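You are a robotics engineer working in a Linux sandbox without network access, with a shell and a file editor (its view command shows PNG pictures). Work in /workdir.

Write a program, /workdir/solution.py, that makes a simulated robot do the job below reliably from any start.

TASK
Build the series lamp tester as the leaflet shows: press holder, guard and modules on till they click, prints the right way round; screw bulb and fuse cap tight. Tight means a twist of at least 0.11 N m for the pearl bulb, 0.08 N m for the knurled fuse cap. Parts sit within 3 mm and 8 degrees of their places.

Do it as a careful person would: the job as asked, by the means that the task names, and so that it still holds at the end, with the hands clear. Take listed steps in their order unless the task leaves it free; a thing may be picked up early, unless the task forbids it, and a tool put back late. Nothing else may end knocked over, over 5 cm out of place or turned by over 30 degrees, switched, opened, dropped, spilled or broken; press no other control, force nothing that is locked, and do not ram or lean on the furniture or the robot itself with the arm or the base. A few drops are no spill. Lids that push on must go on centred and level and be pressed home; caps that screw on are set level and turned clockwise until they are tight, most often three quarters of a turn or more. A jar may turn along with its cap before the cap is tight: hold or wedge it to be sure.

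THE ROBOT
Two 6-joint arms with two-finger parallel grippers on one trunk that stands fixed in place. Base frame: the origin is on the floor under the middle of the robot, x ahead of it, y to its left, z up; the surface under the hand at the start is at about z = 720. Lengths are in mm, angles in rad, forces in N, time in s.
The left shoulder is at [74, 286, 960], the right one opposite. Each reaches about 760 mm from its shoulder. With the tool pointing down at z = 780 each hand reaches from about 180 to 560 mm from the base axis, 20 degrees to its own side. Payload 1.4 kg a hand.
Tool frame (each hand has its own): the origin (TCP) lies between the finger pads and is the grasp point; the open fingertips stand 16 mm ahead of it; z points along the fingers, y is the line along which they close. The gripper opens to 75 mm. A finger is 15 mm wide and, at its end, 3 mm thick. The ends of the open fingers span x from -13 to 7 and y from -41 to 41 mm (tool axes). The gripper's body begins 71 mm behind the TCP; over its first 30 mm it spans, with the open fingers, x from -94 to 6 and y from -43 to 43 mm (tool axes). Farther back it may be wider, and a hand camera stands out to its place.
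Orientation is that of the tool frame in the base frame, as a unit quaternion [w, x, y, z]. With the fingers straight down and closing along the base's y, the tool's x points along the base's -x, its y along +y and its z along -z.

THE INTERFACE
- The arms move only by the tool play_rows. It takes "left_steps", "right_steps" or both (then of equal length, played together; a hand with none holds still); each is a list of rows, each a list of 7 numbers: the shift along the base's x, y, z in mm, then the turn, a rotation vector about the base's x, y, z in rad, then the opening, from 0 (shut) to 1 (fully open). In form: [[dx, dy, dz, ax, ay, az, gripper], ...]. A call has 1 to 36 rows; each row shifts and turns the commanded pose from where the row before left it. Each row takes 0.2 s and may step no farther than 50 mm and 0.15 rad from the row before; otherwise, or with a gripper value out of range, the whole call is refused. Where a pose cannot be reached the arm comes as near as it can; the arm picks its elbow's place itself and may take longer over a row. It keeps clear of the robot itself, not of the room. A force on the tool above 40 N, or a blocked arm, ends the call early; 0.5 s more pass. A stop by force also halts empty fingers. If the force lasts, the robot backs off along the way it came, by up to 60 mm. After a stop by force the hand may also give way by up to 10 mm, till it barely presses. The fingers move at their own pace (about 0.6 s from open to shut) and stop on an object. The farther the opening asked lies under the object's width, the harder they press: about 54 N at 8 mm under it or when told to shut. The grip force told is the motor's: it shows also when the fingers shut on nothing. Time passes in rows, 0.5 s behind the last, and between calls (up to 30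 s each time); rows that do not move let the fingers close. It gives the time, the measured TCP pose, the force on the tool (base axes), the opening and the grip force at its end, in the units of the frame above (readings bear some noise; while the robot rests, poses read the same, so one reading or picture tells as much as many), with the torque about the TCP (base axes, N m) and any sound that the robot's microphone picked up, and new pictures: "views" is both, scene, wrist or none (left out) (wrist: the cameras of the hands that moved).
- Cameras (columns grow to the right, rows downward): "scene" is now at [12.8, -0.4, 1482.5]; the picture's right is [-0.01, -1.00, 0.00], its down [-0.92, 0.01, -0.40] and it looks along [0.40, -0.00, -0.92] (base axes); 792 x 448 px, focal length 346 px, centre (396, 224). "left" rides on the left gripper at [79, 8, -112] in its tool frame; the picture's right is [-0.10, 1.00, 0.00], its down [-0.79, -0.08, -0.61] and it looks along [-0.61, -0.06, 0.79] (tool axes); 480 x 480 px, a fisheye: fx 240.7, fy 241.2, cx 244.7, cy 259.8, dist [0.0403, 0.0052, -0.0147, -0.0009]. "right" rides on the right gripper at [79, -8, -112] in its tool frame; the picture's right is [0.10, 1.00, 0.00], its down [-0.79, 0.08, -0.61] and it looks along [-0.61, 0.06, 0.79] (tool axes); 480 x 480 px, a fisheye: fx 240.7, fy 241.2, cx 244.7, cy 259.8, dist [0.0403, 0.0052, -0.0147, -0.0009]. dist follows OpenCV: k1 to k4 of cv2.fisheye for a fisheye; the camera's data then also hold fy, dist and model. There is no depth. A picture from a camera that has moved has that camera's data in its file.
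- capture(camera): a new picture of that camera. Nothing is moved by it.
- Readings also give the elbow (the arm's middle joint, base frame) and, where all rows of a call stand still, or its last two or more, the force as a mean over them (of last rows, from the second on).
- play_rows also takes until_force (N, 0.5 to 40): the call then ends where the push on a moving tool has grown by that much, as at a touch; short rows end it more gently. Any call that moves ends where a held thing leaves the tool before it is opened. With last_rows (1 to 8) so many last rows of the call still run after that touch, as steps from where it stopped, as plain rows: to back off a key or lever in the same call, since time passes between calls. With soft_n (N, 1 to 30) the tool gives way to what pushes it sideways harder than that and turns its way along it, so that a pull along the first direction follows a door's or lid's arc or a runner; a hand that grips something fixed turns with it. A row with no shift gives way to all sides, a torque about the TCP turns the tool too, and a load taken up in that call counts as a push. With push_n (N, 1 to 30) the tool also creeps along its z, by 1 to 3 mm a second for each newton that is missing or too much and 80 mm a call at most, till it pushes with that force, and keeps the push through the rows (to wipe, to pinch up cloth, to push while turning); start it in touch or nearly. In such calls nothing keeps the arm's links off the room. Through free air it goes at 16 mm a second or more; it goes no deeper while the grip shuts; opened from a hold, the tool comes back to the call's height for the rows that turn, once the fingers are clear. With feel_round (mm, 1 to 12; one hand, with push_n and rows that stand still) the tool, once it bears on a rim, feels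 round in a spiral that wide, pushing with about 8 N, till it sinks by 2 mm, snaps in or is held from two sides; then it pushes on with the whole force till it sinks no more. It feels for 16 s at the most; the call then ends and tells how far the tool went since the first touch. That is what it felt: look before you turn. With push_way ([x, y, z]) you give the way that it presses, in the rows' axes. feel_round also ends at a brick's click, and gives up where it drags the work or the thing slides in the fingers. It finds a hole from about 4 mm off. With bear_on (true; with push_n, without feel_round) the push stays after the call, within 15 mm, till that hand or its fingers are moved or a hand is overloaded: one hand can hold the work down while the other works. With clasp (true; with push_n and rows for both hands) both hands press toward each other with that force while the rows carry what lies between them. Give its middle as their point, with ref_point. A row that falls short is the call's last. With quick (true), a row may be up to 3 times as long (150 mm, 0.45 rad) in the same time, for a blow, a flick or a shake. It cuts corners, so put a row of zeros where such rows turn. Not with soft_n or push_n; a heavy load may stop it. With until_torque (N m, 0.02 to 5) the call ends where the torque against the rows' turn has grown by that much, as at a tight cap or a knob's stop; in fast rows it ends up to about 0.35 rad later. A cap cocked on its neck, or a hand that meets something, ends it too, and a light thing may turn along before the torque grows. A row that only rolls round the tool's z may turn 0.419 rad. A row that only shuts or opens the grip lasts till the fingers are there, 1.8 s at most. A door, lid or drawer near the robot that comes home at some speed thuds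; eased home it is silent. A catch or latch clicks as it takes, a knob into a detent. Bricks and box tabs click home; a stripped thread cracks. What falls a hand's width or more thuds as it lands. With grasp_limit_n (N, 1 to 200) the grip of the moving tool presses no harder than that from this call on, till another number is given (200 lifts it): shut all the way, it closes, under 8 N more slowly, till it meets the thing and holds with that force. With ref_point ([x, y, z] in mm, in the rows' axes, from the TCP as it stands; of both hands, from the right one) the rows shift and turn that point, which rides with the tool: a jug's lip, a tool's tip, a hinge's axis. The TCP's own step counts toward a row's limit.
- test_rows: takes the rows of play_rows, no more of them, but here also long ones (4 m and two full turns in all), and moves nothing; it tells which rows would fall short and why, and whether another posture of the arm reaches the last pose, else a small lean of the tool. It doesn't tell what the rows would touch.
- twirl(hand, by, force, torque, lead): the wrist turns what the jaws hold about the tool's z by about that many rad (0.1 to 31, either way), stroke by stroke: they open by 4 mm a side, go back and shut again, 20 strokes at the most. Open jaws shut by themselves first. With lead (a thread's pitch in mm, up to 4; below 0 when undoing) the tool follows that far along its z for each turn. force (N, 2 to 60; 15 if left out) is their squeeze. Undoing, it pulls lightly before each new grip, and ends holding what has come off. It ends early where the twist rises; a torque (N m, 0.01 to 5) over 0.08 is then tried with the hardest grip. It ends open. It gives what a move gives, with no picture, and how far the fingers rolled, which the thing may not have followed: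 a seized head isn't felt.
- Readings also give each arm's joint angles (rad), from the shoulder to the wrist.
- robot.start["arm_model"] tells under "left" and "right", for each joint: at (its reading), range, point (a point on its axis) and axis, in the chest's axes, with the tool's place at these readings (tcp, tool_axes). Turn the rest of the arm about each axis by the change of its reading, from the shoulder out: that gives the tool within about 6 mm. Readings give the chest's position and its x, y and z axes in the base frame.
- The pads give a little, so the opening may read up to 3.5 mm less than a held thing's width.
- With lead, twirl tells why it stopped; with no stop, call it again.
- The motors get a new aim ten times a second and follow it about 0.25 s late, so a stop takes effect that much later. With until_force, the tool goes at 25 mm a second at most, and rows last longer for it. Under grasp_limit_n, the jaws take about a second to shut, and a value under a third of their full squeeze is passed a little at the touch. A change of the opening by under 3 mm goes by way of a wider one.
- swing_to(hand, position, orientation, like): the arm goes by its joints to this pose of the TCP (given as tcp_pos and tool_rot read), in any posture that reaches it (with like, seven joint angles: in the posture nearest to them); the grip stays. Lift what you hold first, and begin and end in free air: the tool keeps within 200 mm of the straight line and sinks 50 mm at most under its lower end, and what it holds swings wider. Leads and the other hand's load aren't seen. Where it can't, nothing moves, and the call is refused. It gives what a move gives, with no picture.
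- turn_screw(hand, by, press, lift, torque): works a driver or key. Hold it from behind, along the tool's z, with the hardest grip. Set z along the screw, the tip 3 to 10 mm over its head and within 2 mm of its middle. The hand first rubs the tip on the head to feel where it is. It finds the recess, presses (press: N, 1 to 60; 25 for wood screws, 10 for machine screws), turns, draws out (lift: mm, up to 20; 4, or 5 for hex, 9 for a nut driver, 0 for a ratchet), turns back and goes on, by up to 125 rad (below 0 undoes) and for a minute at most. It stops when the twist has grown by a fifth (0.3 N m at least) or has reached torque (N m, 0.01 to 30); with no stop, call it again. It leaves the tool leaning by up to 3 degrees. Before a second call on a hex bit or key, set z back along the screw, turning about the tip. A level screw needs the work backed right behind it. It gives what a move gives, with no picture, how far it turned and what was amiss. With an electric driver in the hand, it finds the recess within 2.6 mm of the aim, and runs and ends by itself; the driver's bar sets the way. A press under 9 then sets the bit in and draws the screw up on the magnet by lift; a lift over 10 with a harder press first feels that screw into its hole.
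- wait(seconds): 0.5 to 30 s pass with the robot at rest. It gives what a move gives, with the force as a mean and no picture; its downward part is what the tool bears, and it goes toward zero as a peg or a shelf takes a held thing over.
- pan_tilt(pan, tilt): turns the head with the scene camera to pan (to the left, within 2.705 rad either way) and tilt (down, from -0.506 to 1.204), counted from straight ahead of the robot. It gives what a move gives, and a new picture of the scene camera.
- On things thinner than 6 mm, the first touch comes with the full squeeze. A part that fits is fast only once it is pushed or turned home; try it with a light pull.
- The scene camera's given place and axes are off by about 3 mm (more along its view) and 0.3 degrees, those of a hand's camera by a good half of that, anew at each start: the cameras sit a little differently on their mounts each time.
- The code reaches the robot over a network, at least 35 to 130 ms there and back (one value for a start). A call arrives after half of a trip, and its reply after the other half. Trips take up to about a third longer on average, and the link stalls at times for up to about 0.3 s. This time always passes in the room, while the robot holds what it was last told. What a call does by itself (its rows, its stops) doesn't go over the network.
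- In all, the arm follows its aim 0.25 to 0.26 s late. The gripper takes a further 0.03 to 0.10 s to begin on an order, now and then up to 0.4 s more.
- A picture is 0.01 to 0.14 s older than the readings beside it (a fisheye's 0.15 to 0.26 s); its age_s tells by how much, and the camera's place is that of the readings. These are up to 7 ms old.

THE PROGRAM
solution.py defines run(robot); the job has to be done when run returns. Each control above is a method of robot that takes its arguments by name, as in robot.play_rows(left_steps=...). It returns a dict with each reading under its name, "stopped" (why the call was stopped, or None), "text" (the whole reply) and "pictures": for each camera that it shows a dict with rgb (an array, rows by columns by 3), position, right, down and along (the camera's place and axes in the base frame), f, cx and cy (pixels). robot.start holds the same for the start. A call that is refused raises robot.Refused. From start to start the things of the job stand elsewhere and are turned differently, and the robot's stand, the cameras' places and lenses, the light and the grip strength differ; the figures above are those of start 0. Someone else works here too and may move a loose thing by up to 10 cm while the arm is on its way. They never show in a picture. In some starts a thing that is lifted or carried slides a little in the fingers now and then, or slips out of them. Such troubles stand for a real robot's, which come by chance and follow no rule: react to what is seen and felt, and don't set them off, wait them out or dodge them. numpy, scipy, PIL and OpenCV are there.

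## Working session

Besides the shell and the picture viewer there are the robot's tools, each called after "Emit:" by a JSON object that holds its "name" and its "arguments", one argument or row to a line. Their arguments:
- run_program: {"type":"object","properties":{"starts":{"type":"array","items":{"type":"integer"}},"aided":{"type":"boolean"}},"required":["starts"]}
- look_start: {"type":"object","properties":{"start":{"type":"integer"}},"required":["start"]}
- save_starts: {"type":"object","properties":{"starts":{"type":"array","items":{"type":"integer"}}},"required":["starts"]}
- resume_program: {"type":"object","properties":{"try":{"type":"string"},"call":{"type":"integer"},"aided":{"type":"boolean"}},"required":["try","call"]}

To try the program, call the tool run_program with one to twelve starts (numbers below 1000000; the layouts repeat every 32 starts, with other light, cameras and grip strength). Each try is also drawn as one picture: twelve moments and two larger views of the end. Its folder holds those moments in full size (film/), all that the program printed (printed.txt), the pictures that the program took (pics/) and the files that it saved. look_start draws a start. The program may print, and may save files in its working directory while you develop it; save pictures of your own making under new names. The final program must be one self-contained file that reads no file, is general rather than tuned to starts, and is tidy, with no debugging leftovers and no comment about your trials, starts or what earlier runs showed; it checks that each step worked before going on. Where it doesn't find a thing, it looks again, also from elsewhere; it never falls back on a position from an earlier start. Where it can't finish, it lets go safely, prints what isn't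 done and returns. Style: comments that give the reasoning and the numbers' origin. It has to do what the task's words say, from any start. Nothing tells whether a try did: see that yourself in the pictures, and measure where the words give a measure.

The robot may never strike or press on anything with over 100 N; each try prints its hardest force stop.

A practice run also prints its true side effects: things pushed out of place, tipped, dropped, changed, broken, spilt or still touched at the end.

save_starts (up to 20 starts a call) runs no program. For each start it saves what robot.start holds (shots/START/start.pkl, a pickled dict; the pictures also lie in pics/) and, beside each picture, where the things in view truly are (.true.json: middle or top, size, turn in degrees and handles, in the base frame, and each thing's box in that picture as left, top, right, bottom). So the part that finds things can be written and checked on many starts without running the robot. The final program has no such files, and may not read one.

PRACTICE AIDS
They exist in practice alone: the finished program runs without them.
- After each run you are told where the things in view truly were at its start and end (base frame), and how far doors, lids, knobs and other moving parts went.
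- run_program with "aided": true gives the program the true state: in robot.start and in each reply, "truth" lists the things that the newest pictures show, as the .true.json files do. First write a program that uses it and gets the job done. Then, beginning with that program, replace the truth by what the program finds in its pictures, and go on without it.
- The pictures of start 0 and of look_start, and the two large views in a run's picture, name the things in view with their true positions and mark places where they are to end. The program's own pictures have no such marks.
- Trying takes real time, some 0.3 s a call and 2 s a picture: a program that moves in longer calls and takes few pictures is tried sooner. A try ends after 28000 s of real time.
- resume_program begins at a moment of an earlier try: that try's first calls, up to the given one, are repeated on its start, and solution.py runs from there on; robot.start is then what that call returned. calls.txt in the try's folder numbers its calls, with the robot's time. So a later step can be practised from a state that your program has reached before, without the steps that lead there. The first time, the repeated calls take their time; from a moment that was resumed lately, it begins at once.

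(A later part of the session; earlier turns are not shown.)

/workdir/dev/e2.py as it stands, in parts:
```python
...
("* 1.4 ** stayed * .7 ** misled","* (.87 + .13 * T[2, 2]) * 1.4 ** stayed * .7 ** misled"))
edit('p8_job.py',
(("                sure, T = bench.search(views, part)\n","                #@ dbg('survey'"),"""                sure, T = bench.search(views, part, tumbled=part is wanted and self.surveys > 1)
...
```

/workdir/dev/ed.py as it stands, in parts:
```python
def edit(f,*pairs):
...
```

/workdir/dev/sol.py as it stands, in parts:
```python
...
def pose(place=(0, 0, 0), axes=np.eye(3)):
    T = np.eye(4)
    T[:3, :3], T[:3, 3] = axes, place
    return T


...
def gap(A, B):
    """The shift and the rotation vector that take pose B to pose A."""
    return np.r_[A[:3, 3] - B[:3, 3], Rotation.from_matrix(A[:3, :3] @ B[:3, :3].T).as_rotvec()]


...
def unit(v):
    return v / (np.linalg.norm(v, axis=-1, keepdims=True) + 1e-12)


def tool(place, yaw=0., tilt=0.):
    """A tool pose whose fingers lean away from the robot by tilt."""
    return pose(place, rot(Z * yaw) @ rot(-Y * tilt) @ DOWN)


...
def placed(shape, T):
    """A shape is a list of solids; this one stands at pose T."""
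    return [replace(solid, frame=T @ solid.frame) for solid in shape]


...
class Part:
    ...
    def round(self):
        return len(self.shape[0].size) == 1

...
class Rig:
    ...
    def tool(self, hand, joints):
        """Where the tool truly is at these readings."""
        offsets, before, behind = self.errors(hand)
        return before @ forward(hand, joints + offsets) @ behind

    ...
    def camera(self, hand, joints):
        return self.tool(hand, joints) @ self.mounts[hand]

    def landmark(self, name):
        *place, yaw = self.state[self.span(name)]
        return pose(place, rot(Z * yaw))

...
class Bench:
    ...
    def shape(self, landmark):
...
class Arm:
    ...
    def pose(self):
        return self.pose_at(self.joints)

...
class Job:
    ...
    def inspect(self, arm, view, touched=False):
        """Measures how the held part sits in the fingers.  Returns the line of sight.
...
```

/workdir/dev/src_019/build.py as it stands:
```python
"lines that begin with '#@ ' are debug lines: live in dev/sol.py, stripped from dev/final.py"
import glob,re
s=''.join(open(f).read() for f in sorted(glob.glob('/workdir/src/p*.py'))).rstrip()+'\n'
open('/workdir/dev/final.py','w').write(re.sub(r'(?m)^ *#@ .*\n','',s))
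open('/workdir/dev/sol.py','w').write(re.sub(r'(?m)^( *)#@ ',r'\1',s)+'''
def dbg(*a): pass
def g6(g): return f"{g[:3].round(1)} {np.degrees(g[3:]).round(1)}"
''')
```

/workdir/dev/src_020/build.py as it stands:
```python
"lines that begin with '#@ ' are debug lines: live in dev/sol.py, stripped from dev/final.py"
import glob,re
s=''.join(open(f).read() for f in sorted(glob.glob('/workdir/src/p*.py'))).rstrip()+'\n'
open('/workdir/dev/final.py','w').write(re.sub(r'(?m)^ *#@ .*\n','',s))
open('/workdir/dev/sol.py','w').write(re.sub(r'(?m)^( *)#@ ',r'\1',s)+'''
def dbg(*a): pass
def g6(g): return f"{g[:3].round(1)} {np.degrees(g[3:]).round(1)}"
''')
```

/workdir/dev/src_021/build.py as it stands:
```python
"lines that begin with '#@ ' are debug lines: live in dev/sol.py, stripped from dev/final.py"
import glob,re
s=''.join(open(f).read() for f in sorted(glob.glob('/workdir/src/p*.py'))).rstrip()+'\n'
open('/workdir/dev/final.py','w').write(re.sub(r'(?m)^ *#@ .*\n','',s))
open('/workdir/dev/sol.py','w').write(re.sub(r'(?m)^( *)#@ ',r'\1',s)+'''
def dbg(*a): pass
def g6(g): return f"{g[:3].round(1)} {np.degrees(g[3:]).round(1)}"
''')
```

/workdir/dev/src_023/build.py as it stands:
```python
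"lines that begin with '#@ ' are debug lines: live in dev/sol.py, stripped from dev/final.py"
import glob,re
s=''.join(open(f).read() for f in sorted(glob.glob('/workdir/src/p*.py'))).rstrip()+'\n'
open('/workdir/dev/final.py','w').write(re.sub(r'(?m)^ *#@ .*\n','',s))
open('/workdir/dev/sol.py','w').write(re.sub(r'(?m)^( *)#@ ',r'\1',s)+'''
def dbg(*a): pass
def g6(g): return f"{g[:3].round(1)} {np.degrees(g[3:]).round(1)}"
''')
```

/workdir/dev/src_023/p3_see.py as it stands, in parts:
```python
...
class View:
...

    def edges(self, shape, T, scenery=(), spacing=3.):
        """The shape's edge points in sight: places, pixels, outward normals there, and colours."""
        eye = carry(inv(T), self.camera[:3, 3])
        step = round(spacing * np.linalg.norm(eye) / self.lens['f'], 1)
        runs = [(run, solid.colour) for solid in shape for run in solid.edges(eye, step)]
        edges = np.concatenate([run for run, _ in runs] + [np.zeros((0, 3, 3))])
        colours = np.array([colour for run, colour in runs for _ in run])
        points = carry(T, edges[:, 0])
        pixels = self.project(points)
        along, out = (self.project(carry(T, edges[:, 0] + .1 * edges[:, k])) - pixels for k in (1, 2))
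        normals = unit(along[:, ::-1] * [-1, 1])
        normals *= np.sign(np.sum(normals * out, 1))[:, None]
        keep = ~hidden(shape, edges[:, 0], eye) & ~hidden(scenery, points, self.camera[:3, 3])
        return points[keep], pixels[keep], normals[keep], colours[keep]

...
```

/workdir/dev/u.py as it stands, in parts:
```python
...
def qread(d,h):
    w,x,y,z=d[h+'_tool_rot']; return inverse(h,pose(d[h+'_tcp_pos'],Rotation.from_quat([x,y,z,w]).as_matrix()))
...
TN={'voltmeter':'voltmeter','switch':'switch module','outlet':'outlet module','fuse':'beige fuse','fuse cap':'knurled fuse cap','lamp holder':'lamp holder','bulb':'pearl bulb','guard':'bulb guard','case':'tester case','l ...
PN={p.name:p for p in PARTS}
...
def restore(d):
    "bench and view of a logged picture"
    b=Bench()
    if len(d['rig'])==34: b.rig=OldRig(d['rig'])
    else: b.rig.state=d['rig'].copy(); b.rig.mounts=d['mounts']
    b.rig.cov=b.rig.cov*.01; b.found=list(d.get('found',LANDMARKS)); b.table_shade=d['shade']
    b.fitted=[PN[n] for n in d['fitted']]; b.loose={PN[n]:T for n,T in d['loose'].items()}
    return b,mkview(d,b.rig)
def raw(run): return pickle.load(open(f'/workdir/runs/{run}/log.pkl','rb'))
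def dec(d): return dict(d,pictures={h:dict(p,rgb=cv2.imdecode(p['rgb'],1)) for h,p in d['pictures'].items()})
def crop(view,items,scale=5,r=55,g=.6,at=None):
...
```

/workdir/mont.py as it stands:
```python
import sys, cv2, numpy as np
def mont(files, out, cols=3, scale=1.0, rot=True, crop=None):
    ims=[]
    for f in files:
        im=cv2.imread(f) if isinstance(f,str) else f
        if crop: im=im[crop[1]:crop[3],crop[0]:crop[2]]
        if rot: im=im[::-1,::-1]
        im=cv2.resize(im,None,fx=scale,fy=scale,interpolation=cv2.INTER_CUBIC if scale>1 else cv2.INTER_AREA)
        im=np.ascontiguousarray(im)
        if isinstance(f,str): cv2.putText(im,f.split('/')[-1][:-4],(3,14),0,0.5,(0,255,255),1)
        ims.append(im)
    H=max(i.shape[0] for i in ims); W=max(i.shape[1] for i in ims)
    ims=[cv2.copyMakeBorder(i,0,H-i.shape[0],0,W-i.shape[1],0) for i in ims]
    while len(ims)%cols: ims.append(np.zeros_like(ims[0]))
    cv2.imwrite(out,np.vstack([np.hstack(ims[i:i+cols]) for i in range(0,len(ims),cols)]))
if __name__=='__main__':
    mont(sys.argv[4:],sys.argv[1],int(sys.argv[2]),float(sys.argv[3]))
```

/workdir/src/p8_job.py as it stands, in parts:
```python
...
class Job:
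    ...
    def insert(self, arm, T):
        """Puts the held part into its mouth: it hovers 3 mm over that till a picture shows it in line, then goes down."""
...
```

```bash
cd /workdir/dev; cat h2.py | head -40; cat > y7.py <<'E'
"in-hand replay over whole insert sequences: held pose evolves by inspect(); prints per sequence the final change and scores"
from u import *
import sol
from multiprocessing import Pool
cv2.setNumThreads(1)
class FA:
    def __init__(s,b,d,part,held): s.part=part; s.held=held; s.hand=d['hand']; s.pose=b.rig.tool(s.hand,qread(d,s.hand))
    load=property(lambda s: placed(s.part.shape,s.pose@s.held))
def seqs(run):
    L=raw(run); out=[]; cur=None
    for i,d in enumerate(L):
        h=d['hand']
        if not d.get('held'): cur=None; continue
        if d['tag']=='insert' and h in d['pictures'] and h in d['held'] and i+1<len(L) and not L[i+1]['pictures']:
            if cur is None: cur=[]; out.append(cur)
            cur.append((i,dict(d,rig=L[i+1]['rig']),L[i-1]['tag']=='go_in'))
    return out
def one(run):
    rows=[]
    for seq in seqs(run):
        name,held=seq[0][1]['held'][seq[0][1]['hand']]
        if ONLY and name not in ONLY: continue
        o=[]; first=None; worst=0; errs=[]
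        for i,d,touched in seq:
            b,v=restore(dec(d)); job=Job.__new__(Job); job.bench=b; a=FA(b,d,PN[name],held); sc=[]
            sol.dbg=lambda *k: sc.append(k[3].split(' ')[0])
            try: job.inspect(a,v,touched)
            except Trouble: o.append('X'); continue
            held=a.held; first=held if first is None else first
            ang=np.degrees(np.linalg.norm(gap(held,first)[3:])); worst=max(worst,ang); o.append(f"{'*'*touched}{sc[0][1:4]}:{ang:.0f}")
            tr={t['name']:t for t in d['truth']}; t=tr.get(TN[name])
            if t: errs.append(np.degrees(np.arccos(min(1,(a.pose@held)[2,2])))-t['tilt'])
        rows.append((name,run,seq[0][0],worst,np.abs(errs).max() if errs else 0,o))
    return rows
ONLY=[a for a in sys.argv[1:] if a in PN]
if __name__=='__main__':
    runs=[p.split('/')[-1] for a in sys.argv[1:] if a not in PN for p in sorted(glob.glob(f'/workdir/runs/{a}*'))]
    R=sum(Pool(2).map(one,runs,1),[])
    for n in PN:
        r=[x for x in R if x[0]==n]
        if r: print(n,len(r),'worst change',np.sort([x[3] for x in r])[::-1].round(1)[:12],'tilt err',np.sort([x[4] for x in r])[::-1].round(1)[:12])
    for x in R:
        if x[4]>3: print(*x[:3],*x[5][:24])
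E
OPENBLAS_NUM_THREADS=1 timeout 570 python3 y7.py 025 020 022
```

```text
from u import *
from multiprocessing import Pool
cv2.setNumThreads(1)
S=pickle.load(open('hand.pkl','rb'))
MID={'voltmeter':17,'switch':18,'outlet':16.5,'fuse':16,'fuse cap':11,'lamp holder':29,'bulb':37,'guard':51}
def old(view,tool,held,part,scenery,touched):
    guess,shape=tool@held,part.shape
    sight = unit(guess[:3, 3] - view.camera[:3, 3]); cov = doubt([2, 2, 2, .015, .015, .015]); cov[:3, :3] -= np.outer(sight, sight) * (2 ** 2 - .3 ** 2)
    found = fit(view, shape, guess, cov, (5, 3, 2, 2), scenery=scenery, spacing=2)
    if found.score < .65:
        cov = doubt([5, 2, 5, .02, .15, .02], tool[:3, :3])
        slid = best_fit(view, shape, guess, cov, [up(guess, -drop) for drop in (0, 5, 10)], scenery)
        found = slid if slid.score > found.score + .2 else found
    return found
def new(view,tool,held,part,scenery,touched,sw=float(sys.argv[2]) if len(sys.argv)>2 else .04):
    guess,shape=tool@held,part.shape
    sight = unit(guess[:3, 3] - view.camera[:3, 3]); cov = doubt([2, 2, 2, .012, .012, .015]); cov[:3, :3] -= np.outer(sight, sight) * (2 ** 2 - .3 ** 2)
    swing=np.r_[np.cross(tool[:3,1],guess[:3,3]-carry(tool,PAD_MIDDLE)),tool[:3,1]]
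    found = fit(view, shape, guess, cov+np.outer(swing,swing)*(sw if touched else .01)**2, (5, 3, 2, 2), scenery=scenery, spacing=2)
    if touched or found.score<.65:
        cov = doubt([3, 1, 3, .015, .015, .015], tool[:3, :3])+np.outer(swing,swing)*.15**2
        slid = best_fit(view, shape, guess, cov, [up(nudge(guess,swing*a), -drop) for drop in (0, 6) for a in (-.24,-.12,0,.12,.24)], scenery)
        found = slid if slid.score > found.score + .1 else found
    return found
def one(s):
    p=PN[s['n']]; held=s['held']; out=[]
    for sh in s['shots']:
        b,v=restore(dec(sh['d'])); tool=b.rig.tool(v.hand,v.joints); sc=b.fixtures() if p.over else ()
        f=globals()[sys.argv[1]](v,tool,held,p,sc,sh['touched']); held=inv(tool)@f.pose
        E=inv(sh['case'])@f.pose; e=carry(E,Z*MID[p.name])-sh['centre']; sight=unit((E[:3,3]-(inv(sh['case'])@v.camera)[:3,3])*[1,1,0])
        out.append((s['n'],s['run'][9:],sh['k'],sh['touched'],f.score,e@sight,e@np.cross(Z,sight),e[2],np.degrees(np.arccos(min(1,E[2,2]))),sh['tilt']))
    return out
if __name__=='__main__':
    R=Pool(2).map(one,S,1); pickle.dump(R,open(f'h2_{sys.argv[1]}.pkl','wb'))
    for p in PARTS:
        A=np.array([r[4:] for L in R for r in L if r[0]==p.name]); dt=A[:,4]-A[:,5]
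        print(f'{p.name:12}',len(A),'score %.2f'%A[:,0].mean(),'mean',A[:,1:4].mean(0),'sd',A[:,1:4].std(0),'tilt err %.1f sd %.1f'%(dt.mean(),dt.std()))
voltmeter 16 worst change [1.  1.  0.5 0.5 0.5 0.4 0.3 0.3 0.3 0.3 0.3 0.2] tilt err [1.6 0.9 0.8 0.7 0.6 0.6 0.5 0.5 0.5 0.5 0.4 0.4]
switch 16 worst change [4.  1.8 1.7 1.4 1.4 1.2 0.9 0.9 0.6 0.6 0.5 0.5] tilt err [2.9 2.6 2.4 1.9 1.9 1.4 0.9 0.8 0.8 0.7 0.7 0.7]
outlet 16 worst change [19.4 10.2  2.5  2.4  2.2  1.4  1.3  1.   0.9  0.8  0.8  0.6] tilt err [11.   7.2  2.5  2.1  1.8  1.5  1.3  1.   0.8  0.8  0.7  0.6]
fuse 24 worst change [0.1 0.1 0.1 0.  0.  0.  0.  0.  0.  0.  0.  0. ] tilt err [1.6 1.  1.  0.9 0.9 0.9 0.9 0.8 0.8 0.8 0.7 0.6]
fuse cap 34 worst change [8.2 7.5 6.5 6.2 6.1 5.4 4.9 3.9 2.1 1.1 1.  0.8] tilt err [94.9 91.4 90.3 89.8 89.6 89.5 89.4 19.5  8.9  7.9  4.8  3.7]
lamp holder 23 worst change [1.6 1.4 1.3 1.1 1.  1.  1.  0.9 0.9 0.8 0.6 0.5] tilt err [2.  1.9 1.7 1.5 0.9 0.9 0.9 0.8 0.7 0.7 0.6 0.6]
bulb 17 worst change [6.2 1.3 1.1 0.7 0.7 0.7 0.6 0.4 0.4 0.4 0.3 0.3] tilt err [4.2 1.9 1.9 1.8 1.4 1.1 0.9 0.8 0.8 0.7 0.7 0.6]
guard 15 worst change [0.3 0.2 0.2 0.2 0.2 0.2 0.2 0.2 0.1 0.1 0.1 0.1] tilt err [0.9 0.9 0.8 0.7 0.7 0.6 0.4 0.4 0.3 0.3 0.3 0.3]
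fuse cap 025_start257 140 .94:0 .88:7 .86:7 .91:7
outlet 025_start258 93 .82:0 .89:1 .80:1 *.64:9 .69:5 .67:4 *.76:8 .71:5 *.66:10 .94:1 .81:1
outlet 025_start259 90 .79:0 .94:0 .95:0 .95:0 .89:4 .78:2 .96:3 .80:6 .68:4 .96:1 .77:5 .73:3 .72:7 .66:12 .63:16 .58:19 .90:1 .93:2 .81:5 .70:9 .66:13 *.75:8 .79:5 .77:7
bulb 020_start105 362 .79:0 .77:1 .78:1 .81:1 *.91:6 .83:6 *.61:1 .82:2 .78:2
fuse cap 020_start109 190 .81:0 .81:0 .67:0 .69:0
fuse cap 020_start111 194 .77:0 .75:0
fuse cap 020_start115 191 .89:0 .00:0 .00:1
fuse cap 020_start115 222 .66:0 .61:0 .66:0
fuse cap 020_start115 245 .56:0 .44:0 X .51:0 .49:0 .59:5 .61:5 *.65:5 .67:4 .65:4 *.65:4 .63:4 .72:4 *.70:3 .70:3 .72:3 *.63:4 .67:4 .70:4 .65:4 *.70:3 .74:3 *.76:3 .71:3
fuse cap 020_start115 446 .64:0 .48:0 *.59:1 .48:1 .47:1 *.55:1 X .50:1 *.48:2 .50:2 .43:2 *.48:2 X .59:3 *.46:4 .60:4 X *.41:4
fuse cap 020_start115 556 .81:0 .70:0 *.64:1 .74:4 *.52:5 .67:5 *.63:5 .82:5 .67:5 *.42:6 .42:6 .81:6 .81:6 *.81:6 .81:6 .44:6 *.42:6
fuse cap 020_start115 658 .74:0 .67:0 *.64:1 .60:5 .69:5 *.57:5 .51:5 .49:5 *.66:5 .66:5 .54:5 .51:5 *.51:5 .54:5 .71:5 *.74:5 .69:5 .54:5 *.49:5
fuse cap 020_start115 774 .75:0 .69:0 *.61:2 .52:2 *.59:3 .44:3 .71:3 *.59:4 .53:4 .50:4 *.47:5 .50:6 .62:6 *.59:6 .65:6 .60:6 *.58:7
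fuse cap 020_start115 891 .81:0 .66:0 *.64:1 .61:2 .53:2 *.46:3 .47:3 *.50:3 .62:3 .41:3 *.44:4 .50:4 .60:4 *.57:5 .67:5 .47:5 *.49:6
fuse cap 020_start115 1000 .87:0 .58:0 *.58:1 .53:1 *.55:0 .47:0 .55:0 .82:6 .72:6 *.68:7 .64:7 .83:7 *.74:8 .83:7 .65:8 *.70:8
```

```bash
cd /workdir/dev; cat > y8.py <<'E'
from y7 import *
ims=[]
for run,i,j in (('025_start259',106,100),('025_start259',109,100),('025_start259',124,100),('025_start258',106,95),('025_start257',140,142),('025_start257',146,142)):
    L=raw(run); d=dict(L[i],rig=L[i+1]['rig']); b,v=restore(dec(d)); h=d['hand']; name,held=L[j]['held'][h]; a=FA(b,d,PN[name],held)
    ims.append(crop(v,[(a.part.shape,a.pose@held)],5,50))
cv2.imwrite('/workdir/v/y8.png',np.vstack([np.hstack(ims[:3]),np.hstack(ims[3:])]))
E
OPENBLAS_NUM_THREADS=1 python3 y8.py
```

```text
(no output)
```

View /workdir/v/y8.png

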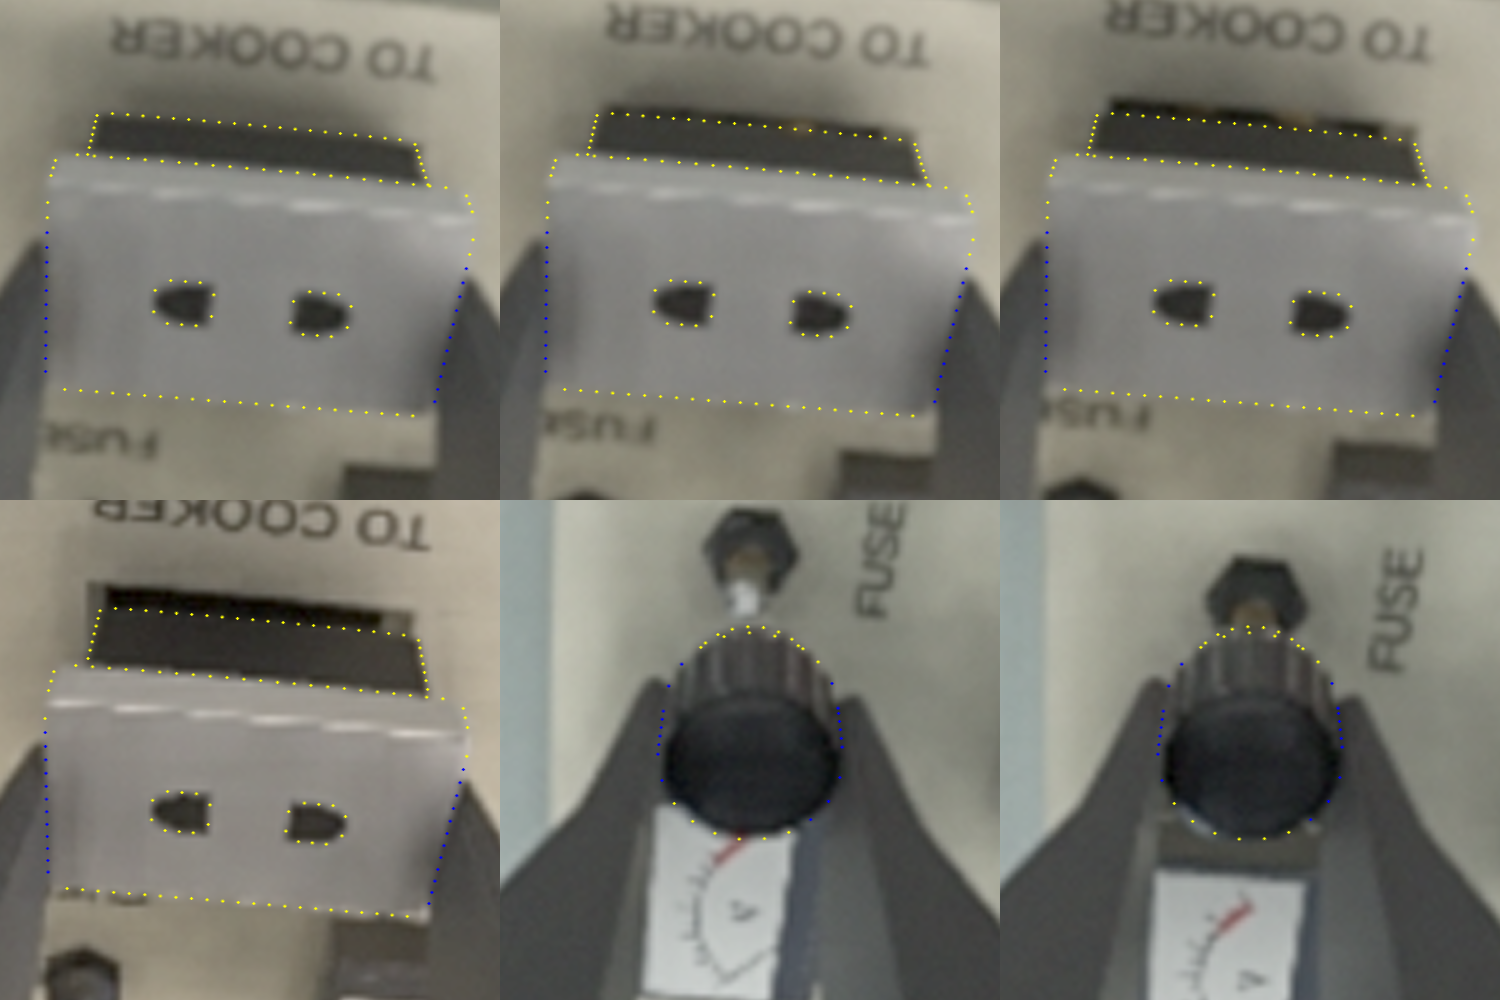

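```bash
cd /workdir; cat > /tmp/e.py <<'E'
import sys; sys.path.insert(0,'/workdir/dev')
from ed import edit
edit('p3_see.py',
("""    def edges(self, shape, T, scenery=(), spacing=3.):""","""    def without_edges(self, shape, T, scenery):
        \"\"\"The same picture with a band masked out along those edges of the shape that the scenery leaves in sight.\"\"\"
        view = copy.copy(self)
        view.free = self.free.copy()
        for u, v in self.edges(shape, T, scenery, 2)[1].round().astype(int):
            cv2.circle(view.free, (int(u), int(v)), 2, 0, -1)
        return view

    def edges(self, shape, T, scenery=(), spacing=3.):"""))
edit('p8_job.py',
("""        sight = unit(guess[:3, 3] - view.camera[:3, 3])
""","""        # The rim of its dark hole would pass for its foot.
        view = view.without_edges(self.bench.shape('case'), self.bench.rig.landmark('case'), arm.load)
        sight = unit(guess[:3, 3] - view.camera[:3, 3])
"""),
("found = slid if slid.score > found.score + .2 else found","found = slid if slid.score * slid.count > (found.score + .2) * found.count else found"))
E
python3 /tmp/e.py && python3 src/build.py; cd dev; OPENBLAS_NUM_THREADS=1 timeout 570 python3 y7.py 025 020 022 | grep -v start115
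```

```text
voltmeter 16 worst change [1.1 0.6 0.4 0.4 0.4 0.3 0.3 0.3 0.3 0.2 0.2 0.2] tilt err [1.6 0.9 0.8 0.8 0.7 0.6 0.6 0.6 0.5 0.5 0.5 0.4]
switch 16 worst change [1.7 1.6 1.3 1.2 0.8 0.7 0.7 0.6 0.5 0.5 0.4 0.4] tilt err [2.8 2.4 2.3 1.9 1.6 1.4 1.4 0.9 0.8 0.8 0.8 0.7]
outlet 16 worst change [1.2 1.  0.8 0.7 0.7 0.7 0.7 0.7 0.6 0.6 0.5 0.5] tilt err [1.  1.  0.9 0.8 0.8 0.8 0.7 0.7 0.6 0.6 0.6 0.6]
fuse 24 worst change [0.1 0.1 0.1 0.  0.  0.  0.  0.  0.  0.  0.  0. ] tilt err [1.6 1.  1.  0.9 0.9 0.9 0.9 0.8 0.8 0.8 0.7 0.7]
fuse cap 34 worst change [6.2 3.8 3.4 3.2 3.1 2.4 2.2 2.1 0.9 0.8 0.8 0.6] tilt err [94.  90.3 89.8 89.7 89.6 89.4 89.4 19.8  8.9  4.9  3.8  2.5]
lamp holder 23 worst change [1.5 1.5 1.4 1.2 1.1 1.1 1.1 1.  1.  0.9 0.6 0.4] tilt err [3.6 1.9 1.9 1.8 1.  0.9 0.9 0.9 0.8 0.8 0.8 0.7]
bulb 17 worst change [7.1 1.3 1.3 0.7 0.6 0.5 0.5 0.4 0.3 0.3 0.3 0.2] tilt err [4.2 1.9 1.9 1.8 1.4 1.1 1.  0.8 0.8 0.7 0.7 0.6]
guard 15 worst change [0.3 0.2 0.2 0.2 0.2 0.2 0.1 0.1 0.1 0.1 0.1 0.1] tilt err [1.  0.9 0.8 0.7 0.7 0.6 0.4 0.4 0.3 0.3 0.3 0.3]
bulb 020_start105 362 .78:0 .79:1 .77:1 .81:1 *.91:6 .86:6 *.72:6 .88:7 .90:7
fuse cap 020_start109 190 .73:0 .73:0 .68:0 .75:0
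fuse cap 020_start111 194 .77:0 .72:0
lamp holder 020_start96 233 .84:0 .87:1 .87:2 .85:2
```

```bash
cd /workdir; cat go.sh; cat dev/sum.sh; python3 src/build.py; wc -l dev/final.py; cat src/p0*.py src/p1*.py src/p2*.py
```

```text
#!/bin/sh
# builds, freezes a copy and points solution.py at it; $1 = extra arguments of trial()
cd /workdir && python3 src/build.py && cp dev/sol.py dev/sol_s.py && cat > solution.py <<EOT
import os, sys; os.environ['OPENBLAS_NUM_THREADS']='1'; sys.path.insert(0,'/workdir/dev')
import sol_s, wrap
def run(robot): wrap.trial(sol_s,robot,$1)
EOT
#!/bin/sh
for d in /workdir/runs/$1_start*; do echo == ${d##*/}; grep -E "TROUBLE|DROP|STUCK|FITTED|GIVEN|DONE|looking again|stopped| to  False|by its mouth|Error" $d/dbg.txt | grep -v "torque grew\|on purpose" | cut -c1-130; done
1782 dev/final.py
"""Builds the series lamp tester with two soft arms and their hand cameras.

The arms' readings are off by millimetres and degrees, while the parts fit with half a
millimetre of play.  So everything is measured in the hands' pictures, by fitting the edges of
simple solids, and a part is always measured against the case in one and the same picture.

Lengths are in mm, angles in rad; a pose is a 4 x 4 matrix in the base frame unless told otherwise.
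"""
import copy
import itertools
from contextlib import suppress
from dataclasses import dataclass, field, replace
from functools import cached_property, lru_cache

import cv2
import numpy as np
from scipy import ndimage
from scipy.linalg import block_diag
from scipy.spatial.transform import Rotation


class Trouble(Exception):
    """A step did not go as planned; the job looks again and makes a new plan."""


# ---------------------------------------------------------------------------------- geometry

X, Y, Z = np.eye(3)
DOWN = np.diag([-1., 1, -1])        # the tool straight down, its camera on the robot's side


def rot(vector):
    return cv2.Rodrigues(np.asarray(vector, float))[0]


def pose(place=(0, 0, 0), axes=np.eye(3)):
    T = np.eye(4)
    T[:3, :3], T[:3, 3] = axes, place
    return T


def turn(vector):
    return pose(axes=rot(vector))


def inv(T):
    return pose(-T[:3, :3].T @ T[:3, 3], T[:3, :3].T)


def carry(T, points):
    return np.asarray(points, float) @ T[:3, :3].T + T[:3, 3]


def up(T, height):
    return pose(Z * height) @ T


def gap(A, B):
    """The shift and the rotation vector that take pose B to pose A."""
    return np.r_[A[:3, 3] - B[:3, 3], Rotation.from_matrix(A[:3, :3] @ B[:3, :3].T).as_rotvec()]


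def nudge(T, step):
    """Undoes gap: T shifted, and turned about its own origin."""
    return pose(T[:3, 3] + step[:3], rot(step[3:6]) @ T[:3, :3])


def alike(A, B, shift, angle):
    return np.all(abs(A[:3, 3] - B[:3, 3]) < shift) and np.all(abs(gap(A, B)[3:]) < angle)


def yaw_of(T):
    return np.arctan2(T[1, 0], T[0, 0])


def upright(T):
    return T[2, 2] > .98


def unit(v):
    return v / (np.linalg.norm(v, axis=-1, keepdims=True) + 1e-12)


def tool(place, yaw=0., tilt=0.):
    """A tool pose whose fingers lean away from the robot by tilt."""
    return pose(place, rot(Z * yaw) @ rot(-Y * tilt) @ DOWN)


# -------------------------------------------------------------------------------- kinematics

# Taken from the robot's arm model.  With all joints at zero the upper arm stands upright, the
# forearm is level and the tool points down.  Each link leads from one joint to the next.
SIDE = {'left': 1, 'right': -1}
JOINT_AXES = np.array([Z, Y, Y, Y, X, Z])
LINKS = np.array([[20, 0, 0], [0, 0, 264], [245, 0, 60], [0, 0, -74], [0, 0, 0], [-44, 0, -166.3]])
JOINT_LOW = np.array([-2.4, -1.5, -1.2, -3.0, -1.45, -1.98])
JOINT_HIGH = np.array([2.4, 2.0, 1.4, -0.07, 1.45, 1.98])


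def shoulder(hand):
    return np.array([60., 300 * SIDE[hand], 960])


def chain(hand, joints):
    """The tool's pose, and each joint's place and axis."""
    place, axes, places, turns = shoulder(hand), np.eye(3), [], []
    for axis, link, angle in zip(JOINT_AXES, LINKS, joints):
        places.append(place)
        turns.append(axes @ axis)
        axes = axes @ rot(axis * angle)
        place = place + axes @ link
    return pose(place, axes @ DOWN), np.array(places), np.array(turns)


def forward(hand, joints):
    return chain(hand, joints)[0]


def jacobian(hand, joints):
    T, places, axes = chain(hand, joints)
    return np.vstack([np.cross(axes, T[:3, 3] - places).T, axes.T])


def inverse(hand, T):
    """The joints (elbow up) for a pose or an array of poses; NaN where it is out of reach."""
    R = T[..., :3, :3] @ DOWN
    wrist = T[..., :3, 3] - R @ LINKS[5] - shoulder(hand)
    swing = np.arctan2(wrist[..., 1], wrist[..., 0])
    cos, sin = np.cos(swing)[..., None], np.sin(swing)[..., None]
    ahead, aside = cos * R[..., 0, :] + sin * R[..., 1, :], cos * R[..., 1, :] - sin * R[..., 0, :]
    pitch = np.arctan2(ahead[..., 2], R[..., 2, 2])
    out = np.hypot(wrist[..., 0], wrist[..., 1]) - LINKS[0, 0] - LINKS[3, 2] * np.sin(pitch)
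    rise = wrist[..., 2] - LINKS[3, 2] * np.cos(pitch)
    upper, fore, span = LINKS[1, 2], np.linalg.norm(LINKS[2]), np.hypot(out, rise)
    with np.errstate(invalid='ignore'):
        lift = np.arccos((upper ** 2 + span ** 2 - fore ** 2) / (2 * upper * span))
        drop = np.arccos((fore ** 2 + span ** 2 - upper ** 2) / (2 * fore * span))
    lean = np.pi / 2 - np.arctan2(rise, out) - lift
    elbow = np.arctan2(LINKS[2, 2], LINKS[2, 0]) + lift + drop - np.pi / 2
    return np.stack([swing, lean, elbow, pitch - lean - elbow, np.arcsin(np.clip(-aside[..., 2], -1, 1)),
                     np.arctan2(aside[..., 0], aside[..., 1])], -1)


# ------------------------------------------------------------------------------------ shapes

@lru_cache(None)
def outline(size, step):
    """Points round a circle (one size) or a rectangle (two), and their outward normals."""
    if len(size) == 1:
        count = max(12, int(np.pi * size[0] / step))
        angle = (np.arange(count) + .5) * 2 * np.pi / count
        normals = np.outer(np.cos(angle), X) + np.outer(np.sin(angle), Y)
        return normals * size[0] / 2, normals
    sides = []
    for out, along, (depth, length) in ((X, Y, size), (-X, Y, size), (Y, X, size[::-1]), (-Y, X, size[::-1])):
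        reach = length / 2 - min(2, length / 4)                     # corners are blurred: keep off them
        row = np.outer(np.linspace(-reach, reach, max(2, int(length / step))), along)
        sides.append((row + out * depth / 2, 0 * row + out))
    return np.concatenate(sides, 1)


@dataclass
class Solid:
    """An upright box (two sizes) or cylinder (one size).  With no height it is a flat mark.

    rims tells which outlines show in pictures: t(op), b(ottom), s(ides), and the c(reases) between
    its top and its near sides; 'ball' makes it a ball.  Its edges are rounded with the radius bevel.
    """
    size: tuple
    low: float
    high: float
    colour: str
    rims: str = 'tbs'
    bevel: float = 0.
    frame: np.ndarray = field(default_factory=pose)

    def hull(self):
        """Points round the solid's top and bottom, whose convex hull it is."""
        ring = outline(self.size, self.size[0] / 6)[0]
        if len(self.size) == 2:
            ring = np.vstack([ring, [(i * self.size[0], j * self.size[1], 0) for i in (-.5, .5) for j in (-.5, .5)]])
        if self.rims == 'ball':
            rings = [ring * np.cos(a) + Z * (self.low + self.size[0] * (1 + np.sin(a)) / 2)
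                     for a in np.linspace(-np.pi / 2, np.pi / 2, 9)]
        else:
            rings = [ring + Z * self.low, ring + Z * self.high]
        return carry(self.frame, np.vstack(rings))

    def distance(self, points):
        """About how far outside the solid the points lie; negative inside."""
        local = (points - self.frame[:3, 3]) @ self.frame[:3, :3]
        x, y, z = local[..., 0], local[..., 1], local[..., 2] - (self.low + self.high) / 2
        if self.rims == 'ball':
            return np.sqrt(x * x + y * y + z * z) - self.size[0] / 2
        beyond = [abs(z) - (self.high - self.low) / 2]
        beyond += [np.hypot(x, y) - self.size[0] / 2] if len(self.size) == 1 else [abs(x) - self.size[0] / 2, abs(y) - self.size[1] / 2]
        if self.bevel:
            return np.sqrt(sum(np.maximum(b + self.bevel, 0) ** 2 for b in beyond)) - self.bevel
        return np.max(beyond, 0)

    def edges(self, eye, step):
        """The silhouette seen from eye: runs of points, each with its tangent and a direction out of the solid."""
        eye = carry(inv(self.frame), eye)
        size = tuple(length - 2 * self.bevel for length in self.size)       # the core that the bevel is wrapped round
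        low, high, radius = self.low + self.bevel, self.high - self.bevel, size[0] / 2
        ring, normals = outline(size, step)
        found = []
        if self.rims == 'ball':
            middle = Z * (low + radius)
            toward, near = unit(eye - middle), radius / np.linalg.norm(eye - middle)
            across = unit(np.cross(toward, [0, 1, .01]))
            normals = normals[:, :2] @ [across, np.cross(toward, across)]
            found.append((middle + radius * (near * toward + np.sqrt(1 - near ** 2) * normals),
                          np.cross(toward, normals), normals))
        elif self.low == self.high:
            if eye[2] > high:
                found.append((ring + Z * high, np.cross(Z, normals), normals))
        else:
            ahead = np.sum((eye - ring) * normals, 1)       # how far the eye is in front of each side
            for rim, height, out in (('t', high, Z), ('b', low, -Z)):
                if rim in self.rims:
                    pick = (ahead > 0) != ((eye - Z * height) @ out > 0)
                    found.append((ring[pick] + Z * height, np.cross(Z, normals[pick]), normals[pick] + out))
            if 'c' in self.rims:        # on a side under 3.5 pixels high, the two edges run into each other
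                pick = ahead * (high - low) / np.sum((eye - ring) ** 2, 1) > 3.5 / 240
                found.append((ring[pick] + Z * high, np.cross(Z, normals[pick]), normals[pick]))
            if 's' in self.rims:
                if len(size) == 1:
                    half = np.arccos(min(1, radius / np.hypot(*eye[:2])))
                    corners = [radius * rot(Z * side * half) @ unit(eye * [1, 1, 0]) for side in (-1, 1)]
                else:
                    a, b = size[0] / 2, size[1] / 2
                    corners = [np.array([i * a, j * b, 0]) for i in (-1, 1) for j in (-1, 1)
                               if (i * eye[0] > a) != (j * eye[1] > b)]
                heights = np.arange(low + 1, high - .9, step)
                found += [(corner + np.outer(heights, Z), Z, unit(corner)) for corner in corners]
        runs = []
        for points, tangents, outward in found:
            across = unit(np.cross(tangents, points - eye))
            across *= np.sign(np.sum(across * outward, -1, keepdims=True))
            run = np.stack(np.broadcast_arrays(points + self.bevel * across, tangents, across), 1) @ self.frame[:3, :3].T
            run[:, 0] += self.frame[:3, 3]
            runs.append(run)
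        return runs


def mark(size, place, colour, turned=(0, 0, 0)):
    return Solid(size, 0, 0, colour, frame=pose(place, rot(turned)))


def placed(shape, T):
    """A shape is a list of solids; this one stands at pose T."""
    return [replace(solid, frame=T @ solid.frame) for solid in shape]


def hull(shape):
    return np.vstack([solid.hull() for solid in shape])


def distance(shape, points):
    nearest = np.full(points.shape[:-1], np.inf)
    for solid in shape:
        if solid.high > solid.low:
            nearest = np.minimum(nearest, solid.distance(points))
    return nearest


def hidden(shape, points, eye):
    """Which points the shape hides from the eye.  The red guard is an open cage and hides none."""
    rays = points[..., None, :] + unit(eye - points)[..., None, :] * 1.5 * 1.21 ** np.arange(24)[:, None]
    return (distance([solid for solid in shape if solid.colour != 'red'], rays) < -.05).any(-1)


# ----------------------------------------------------------------------------------- the kit

# The kit's measures were taken from pictures of it.  A part's origin is the middle of its foot;
# the case's is the middle of its panel.  Both have x pointing away from whoever reads the print.
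TABLE = 720.
PANEL = 770.
PAD_TOP = {'left pad': 744., 'right pad': 736.}


@dataclass(eq=False)
class Part:
    name: str
    shape: list
    seat: tuple             # its foot in the case's frame, when it is home
    mouth: float            # how high over the seat its foot stays if it misses the way in
    play: float             # how far off centre the mouth still takes it
    holds: tuple            # for each place to hold it: how low the fingertips may go from above, how high
    #                         from below, and its width there (along its x and y, or the diameter)
    squeeze: float = 200    # grip force; 200 is all there is
    hole: tuple = ()        # its hole in the panel
    light: tuple = ()       # points of its print that are lighter than those opposite them
    press: tuple = ()       # where fingertips may press it on: the height, and by how much they open less than its width
    thread: tuple = ()      # pitch, turns to the stop, twist to stop at, grip force that slips at about twice that
    sunk: float = 0         # how deep it may stand in a hole of its pad
    over: float = 0         # how far it must come straight down to its mouth
    cocks: tuple = (.25,)   # tilts at which it may come to rest in its mouth
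    ends_alike: bool = False

    @property
    def round(self):
        return len(self.shape[0].size) == 1

    @property
    def middle(self):
        return Z * max(solid.high for solid in self.shape) / 2

    @property
    def start(self):
        """How high over its seat its thread takes it."""
        return self.thread[0] * self.thread[1] if self.thread else 0

    @property
    def symmetry(self):
        """The turns about its own axis that make no difference to it."""
        count = 24 if self.round else 1 if self.light else 2
        return np.array([turn(Z * 2 * np.pi * k / count) for k in range(count)])

    def ready(self, T):
        """Whether it may go straight home from pose T.  A print can be read only on an upright part."""
        return upright(T) or not self.light

    @cached_property
    def rests(self):
        """The poses in which it can lie on a level surface with its middle over the origin; upright first."""
        points, found = hull(self.shape) - self.middle, {(0, 0, 1): pose()}
        tilts = np.radians(np.arange(0, 360, 2))
        for axis in (Y,) if self.round else (Y, X):
            heights = np.array([-carry(turn(axis * tilt), points)[:, 2].min() for tilt in tilts])
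            stable = heights == ndimage.minimum_filter(heights, 15, mode='wrap')
            for tilt, height in zip(tilts[stable], heights[stable]):
                if not self.round or tilt <= np.pi / (1 + self.ends_alike):
                    T = pose(Z * height) @ turn(axis * tilt) @ pose(-self.middle)
                    found.setdefault(tuple(T[2, :3].round(1)), T)
        return list(found.values())

    def stances(self, step, tumbled):
        """Its upright rest, or all its rests, at every yaw that makes a difference, step degrees apart."""
        return [turn(Z * np.radians(yaw)) @ rest for rest in self.rests[:None if tumbled else 1]
                for yaw in np.arange(0, 360 / (len(self.symmetry) if abs(rest[2, 2]) > .99 else 1), step)]


PARTS = [
    Part('voltmeter',
         [Solid((29.1, 43.7), .9, 22, 'dark', 'bs'), Solid((35.7, 49.8), 22, 33.6, 'dark', bevel=.7),
          mark((24, 44.5), (3, 0, 33.5), 'print')],
         seat=(30, -22, -22), mouth=22, play=1.0, holds=((25, 31, (36, 50)), (6, 14, (29, 43.7))), hole=(31, 45),
         cocks=(.25, .5), light=((12, 12, 33.5), (12.5, 0, 33.5), (12, -12, 33.5)), press=(33, 10)),
    Part('switch',
         [Solid((26.2, 20.5), 1, 22, 'dark', 'bs'), Solid((31.8, 25.7), 21.8, 30.7, 'dark', bevel=.9),
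          mark((21.9, 15.9), (-.4, 0, 32.9), 'green', Y * -.104)],
         seat=(-33, 2, -22), mouth=22, play=1.0, holds=((25, 30, (32, 26)), (6, 14, (26, 20.5))), hole=(28, 22),
         cocks=(.25, .5, .75), light=((-6.8, 3, 32.2), (-6.8, -3, 32.2), (6, 0, 33.6), (7.5, 0, 33.7)), press=(30.7, 6)),
    Part('outlet',
         [Solid((22.4, 43.5), 1, 22, 'dark', 'bs'), Solid((28.8, 49.8), 21.3, 30.2, 'white', bevel=.5),
          mark((6.1, 7), (0, 8.3, 30.3), 'dark'), mark((6.1, 7), (0, -8.3, 30.3), 'dark')],
         seat=(-33, -66, -22), mouth=22, play=1.0, holds=((25, 29, (29, 50)), (6, 14, (22.4, 43.5))), hole=(24, 45),
         cocks=(.25, .5, .75), press=(30.2, 10)),
    Part('fuse',
         [Solid((6,), 6.1, 26, 'beige', ''), Solid((6,), 0, 32, 'metal')],
         seat=(33, -88, -12), mouth=22, play=.8, holds=((24, 30, (6,)), (8, 14, (6,))), sunk=13, ends_alike=True),
    Part('fuse cap',
         [Solid((17.2,), 0, 3.4, 'dark', 'bs'), Solid((21.9,), 3.4, 21.8, 'dark', bevel=4.1)],
         seat=(33, -88, 4), mouth=16, play=1.3, holds=((8, 19, (22,)),), thread=(1.6, 3, .13, 28)),
    Part('lamp holder',
         [Solid((33.3,), .85, 18, 'white', 'bs'), Solid((57.7,), 17.4, 23.5, 'white', bevel=.5),
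          Solid((49.1,), 23.4, 29.3, 'white', 'ts', .5), Solid((39.7,), 28, 56, 'white', 'ts'),
          mark((27.5,), (0, 0, 56), 'brass')],
         seat=(12, 68, -18), mouth=17, play=1.1, holds=((39, 52, (40,)), (14, 28, (57.6,))), hole=(35,),
         press=(58, 9), cocks=(.25, .45)),
    Part('bulb',
         [Solid((26.1,), 5.6, 24, 'metal', 'bs', 2.3), Solid((10,), 0, 5.6, 'metal', ''),
          Solid((33,), 27, 40, 'white', ''), Solid((44.6,), 29.3, 73.9, 'white', 'ball')],
         seat=(12, 68, 16), mouth=24, play=1.3, holds=((42, 62, (44,)),), squeeze=20, thread=(3.6, 2.5, .17, 14),
         sunk=21, cocks=(.25, .55, .85)),
    Part('guard',
         [Solid((54.6,), 0, 10, 'red', 'bs'), Solid((54.6,), 42, 51, 'red', 'bs'),
          Solid((54.6,), 74.4, 87.9, 'red'), mark((15.9,), (0, 0, 99.6), 'red')],
         seat=(12, 68, 5), mouth=8, play=1.2, holds=((73, 52, (54,)), (41, 11, (54,))), squeeze=35,
         press=(101, 46), over=78),
]

CASE = [Solid((130, 230), -24, 0, 'cream', 'tc'), Solid((130, 230), TABLE - PANEL, -24, 'dark', '')]
FUSE_TUBE = Solid((12.7,), 1, 10, 'dark', 'ts', frame=pose((33, -88, 0)))
PAD = [Solid((184, 164), -24, 0, 'pink', ''), mark((181, 161), (0, 0, 0), 'pink')]
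PAD_HOLE = mark((28,), (-45, -41, 0), 'dark')       # in the left pad; it looks much like the fuse cap
# An A3 card that leans back; its origin is the middle of its lower edge.
LEAFLET = [Solid((297, 420), -120, 0, 'white', '', frame=turn(-Y * 1.1) @ pose(X * 148.5)),
           Solid((297, 420), 0, 0, 'white', '', frame=turn(-Y * 1.1) @ pose(X * 148.5))]
```

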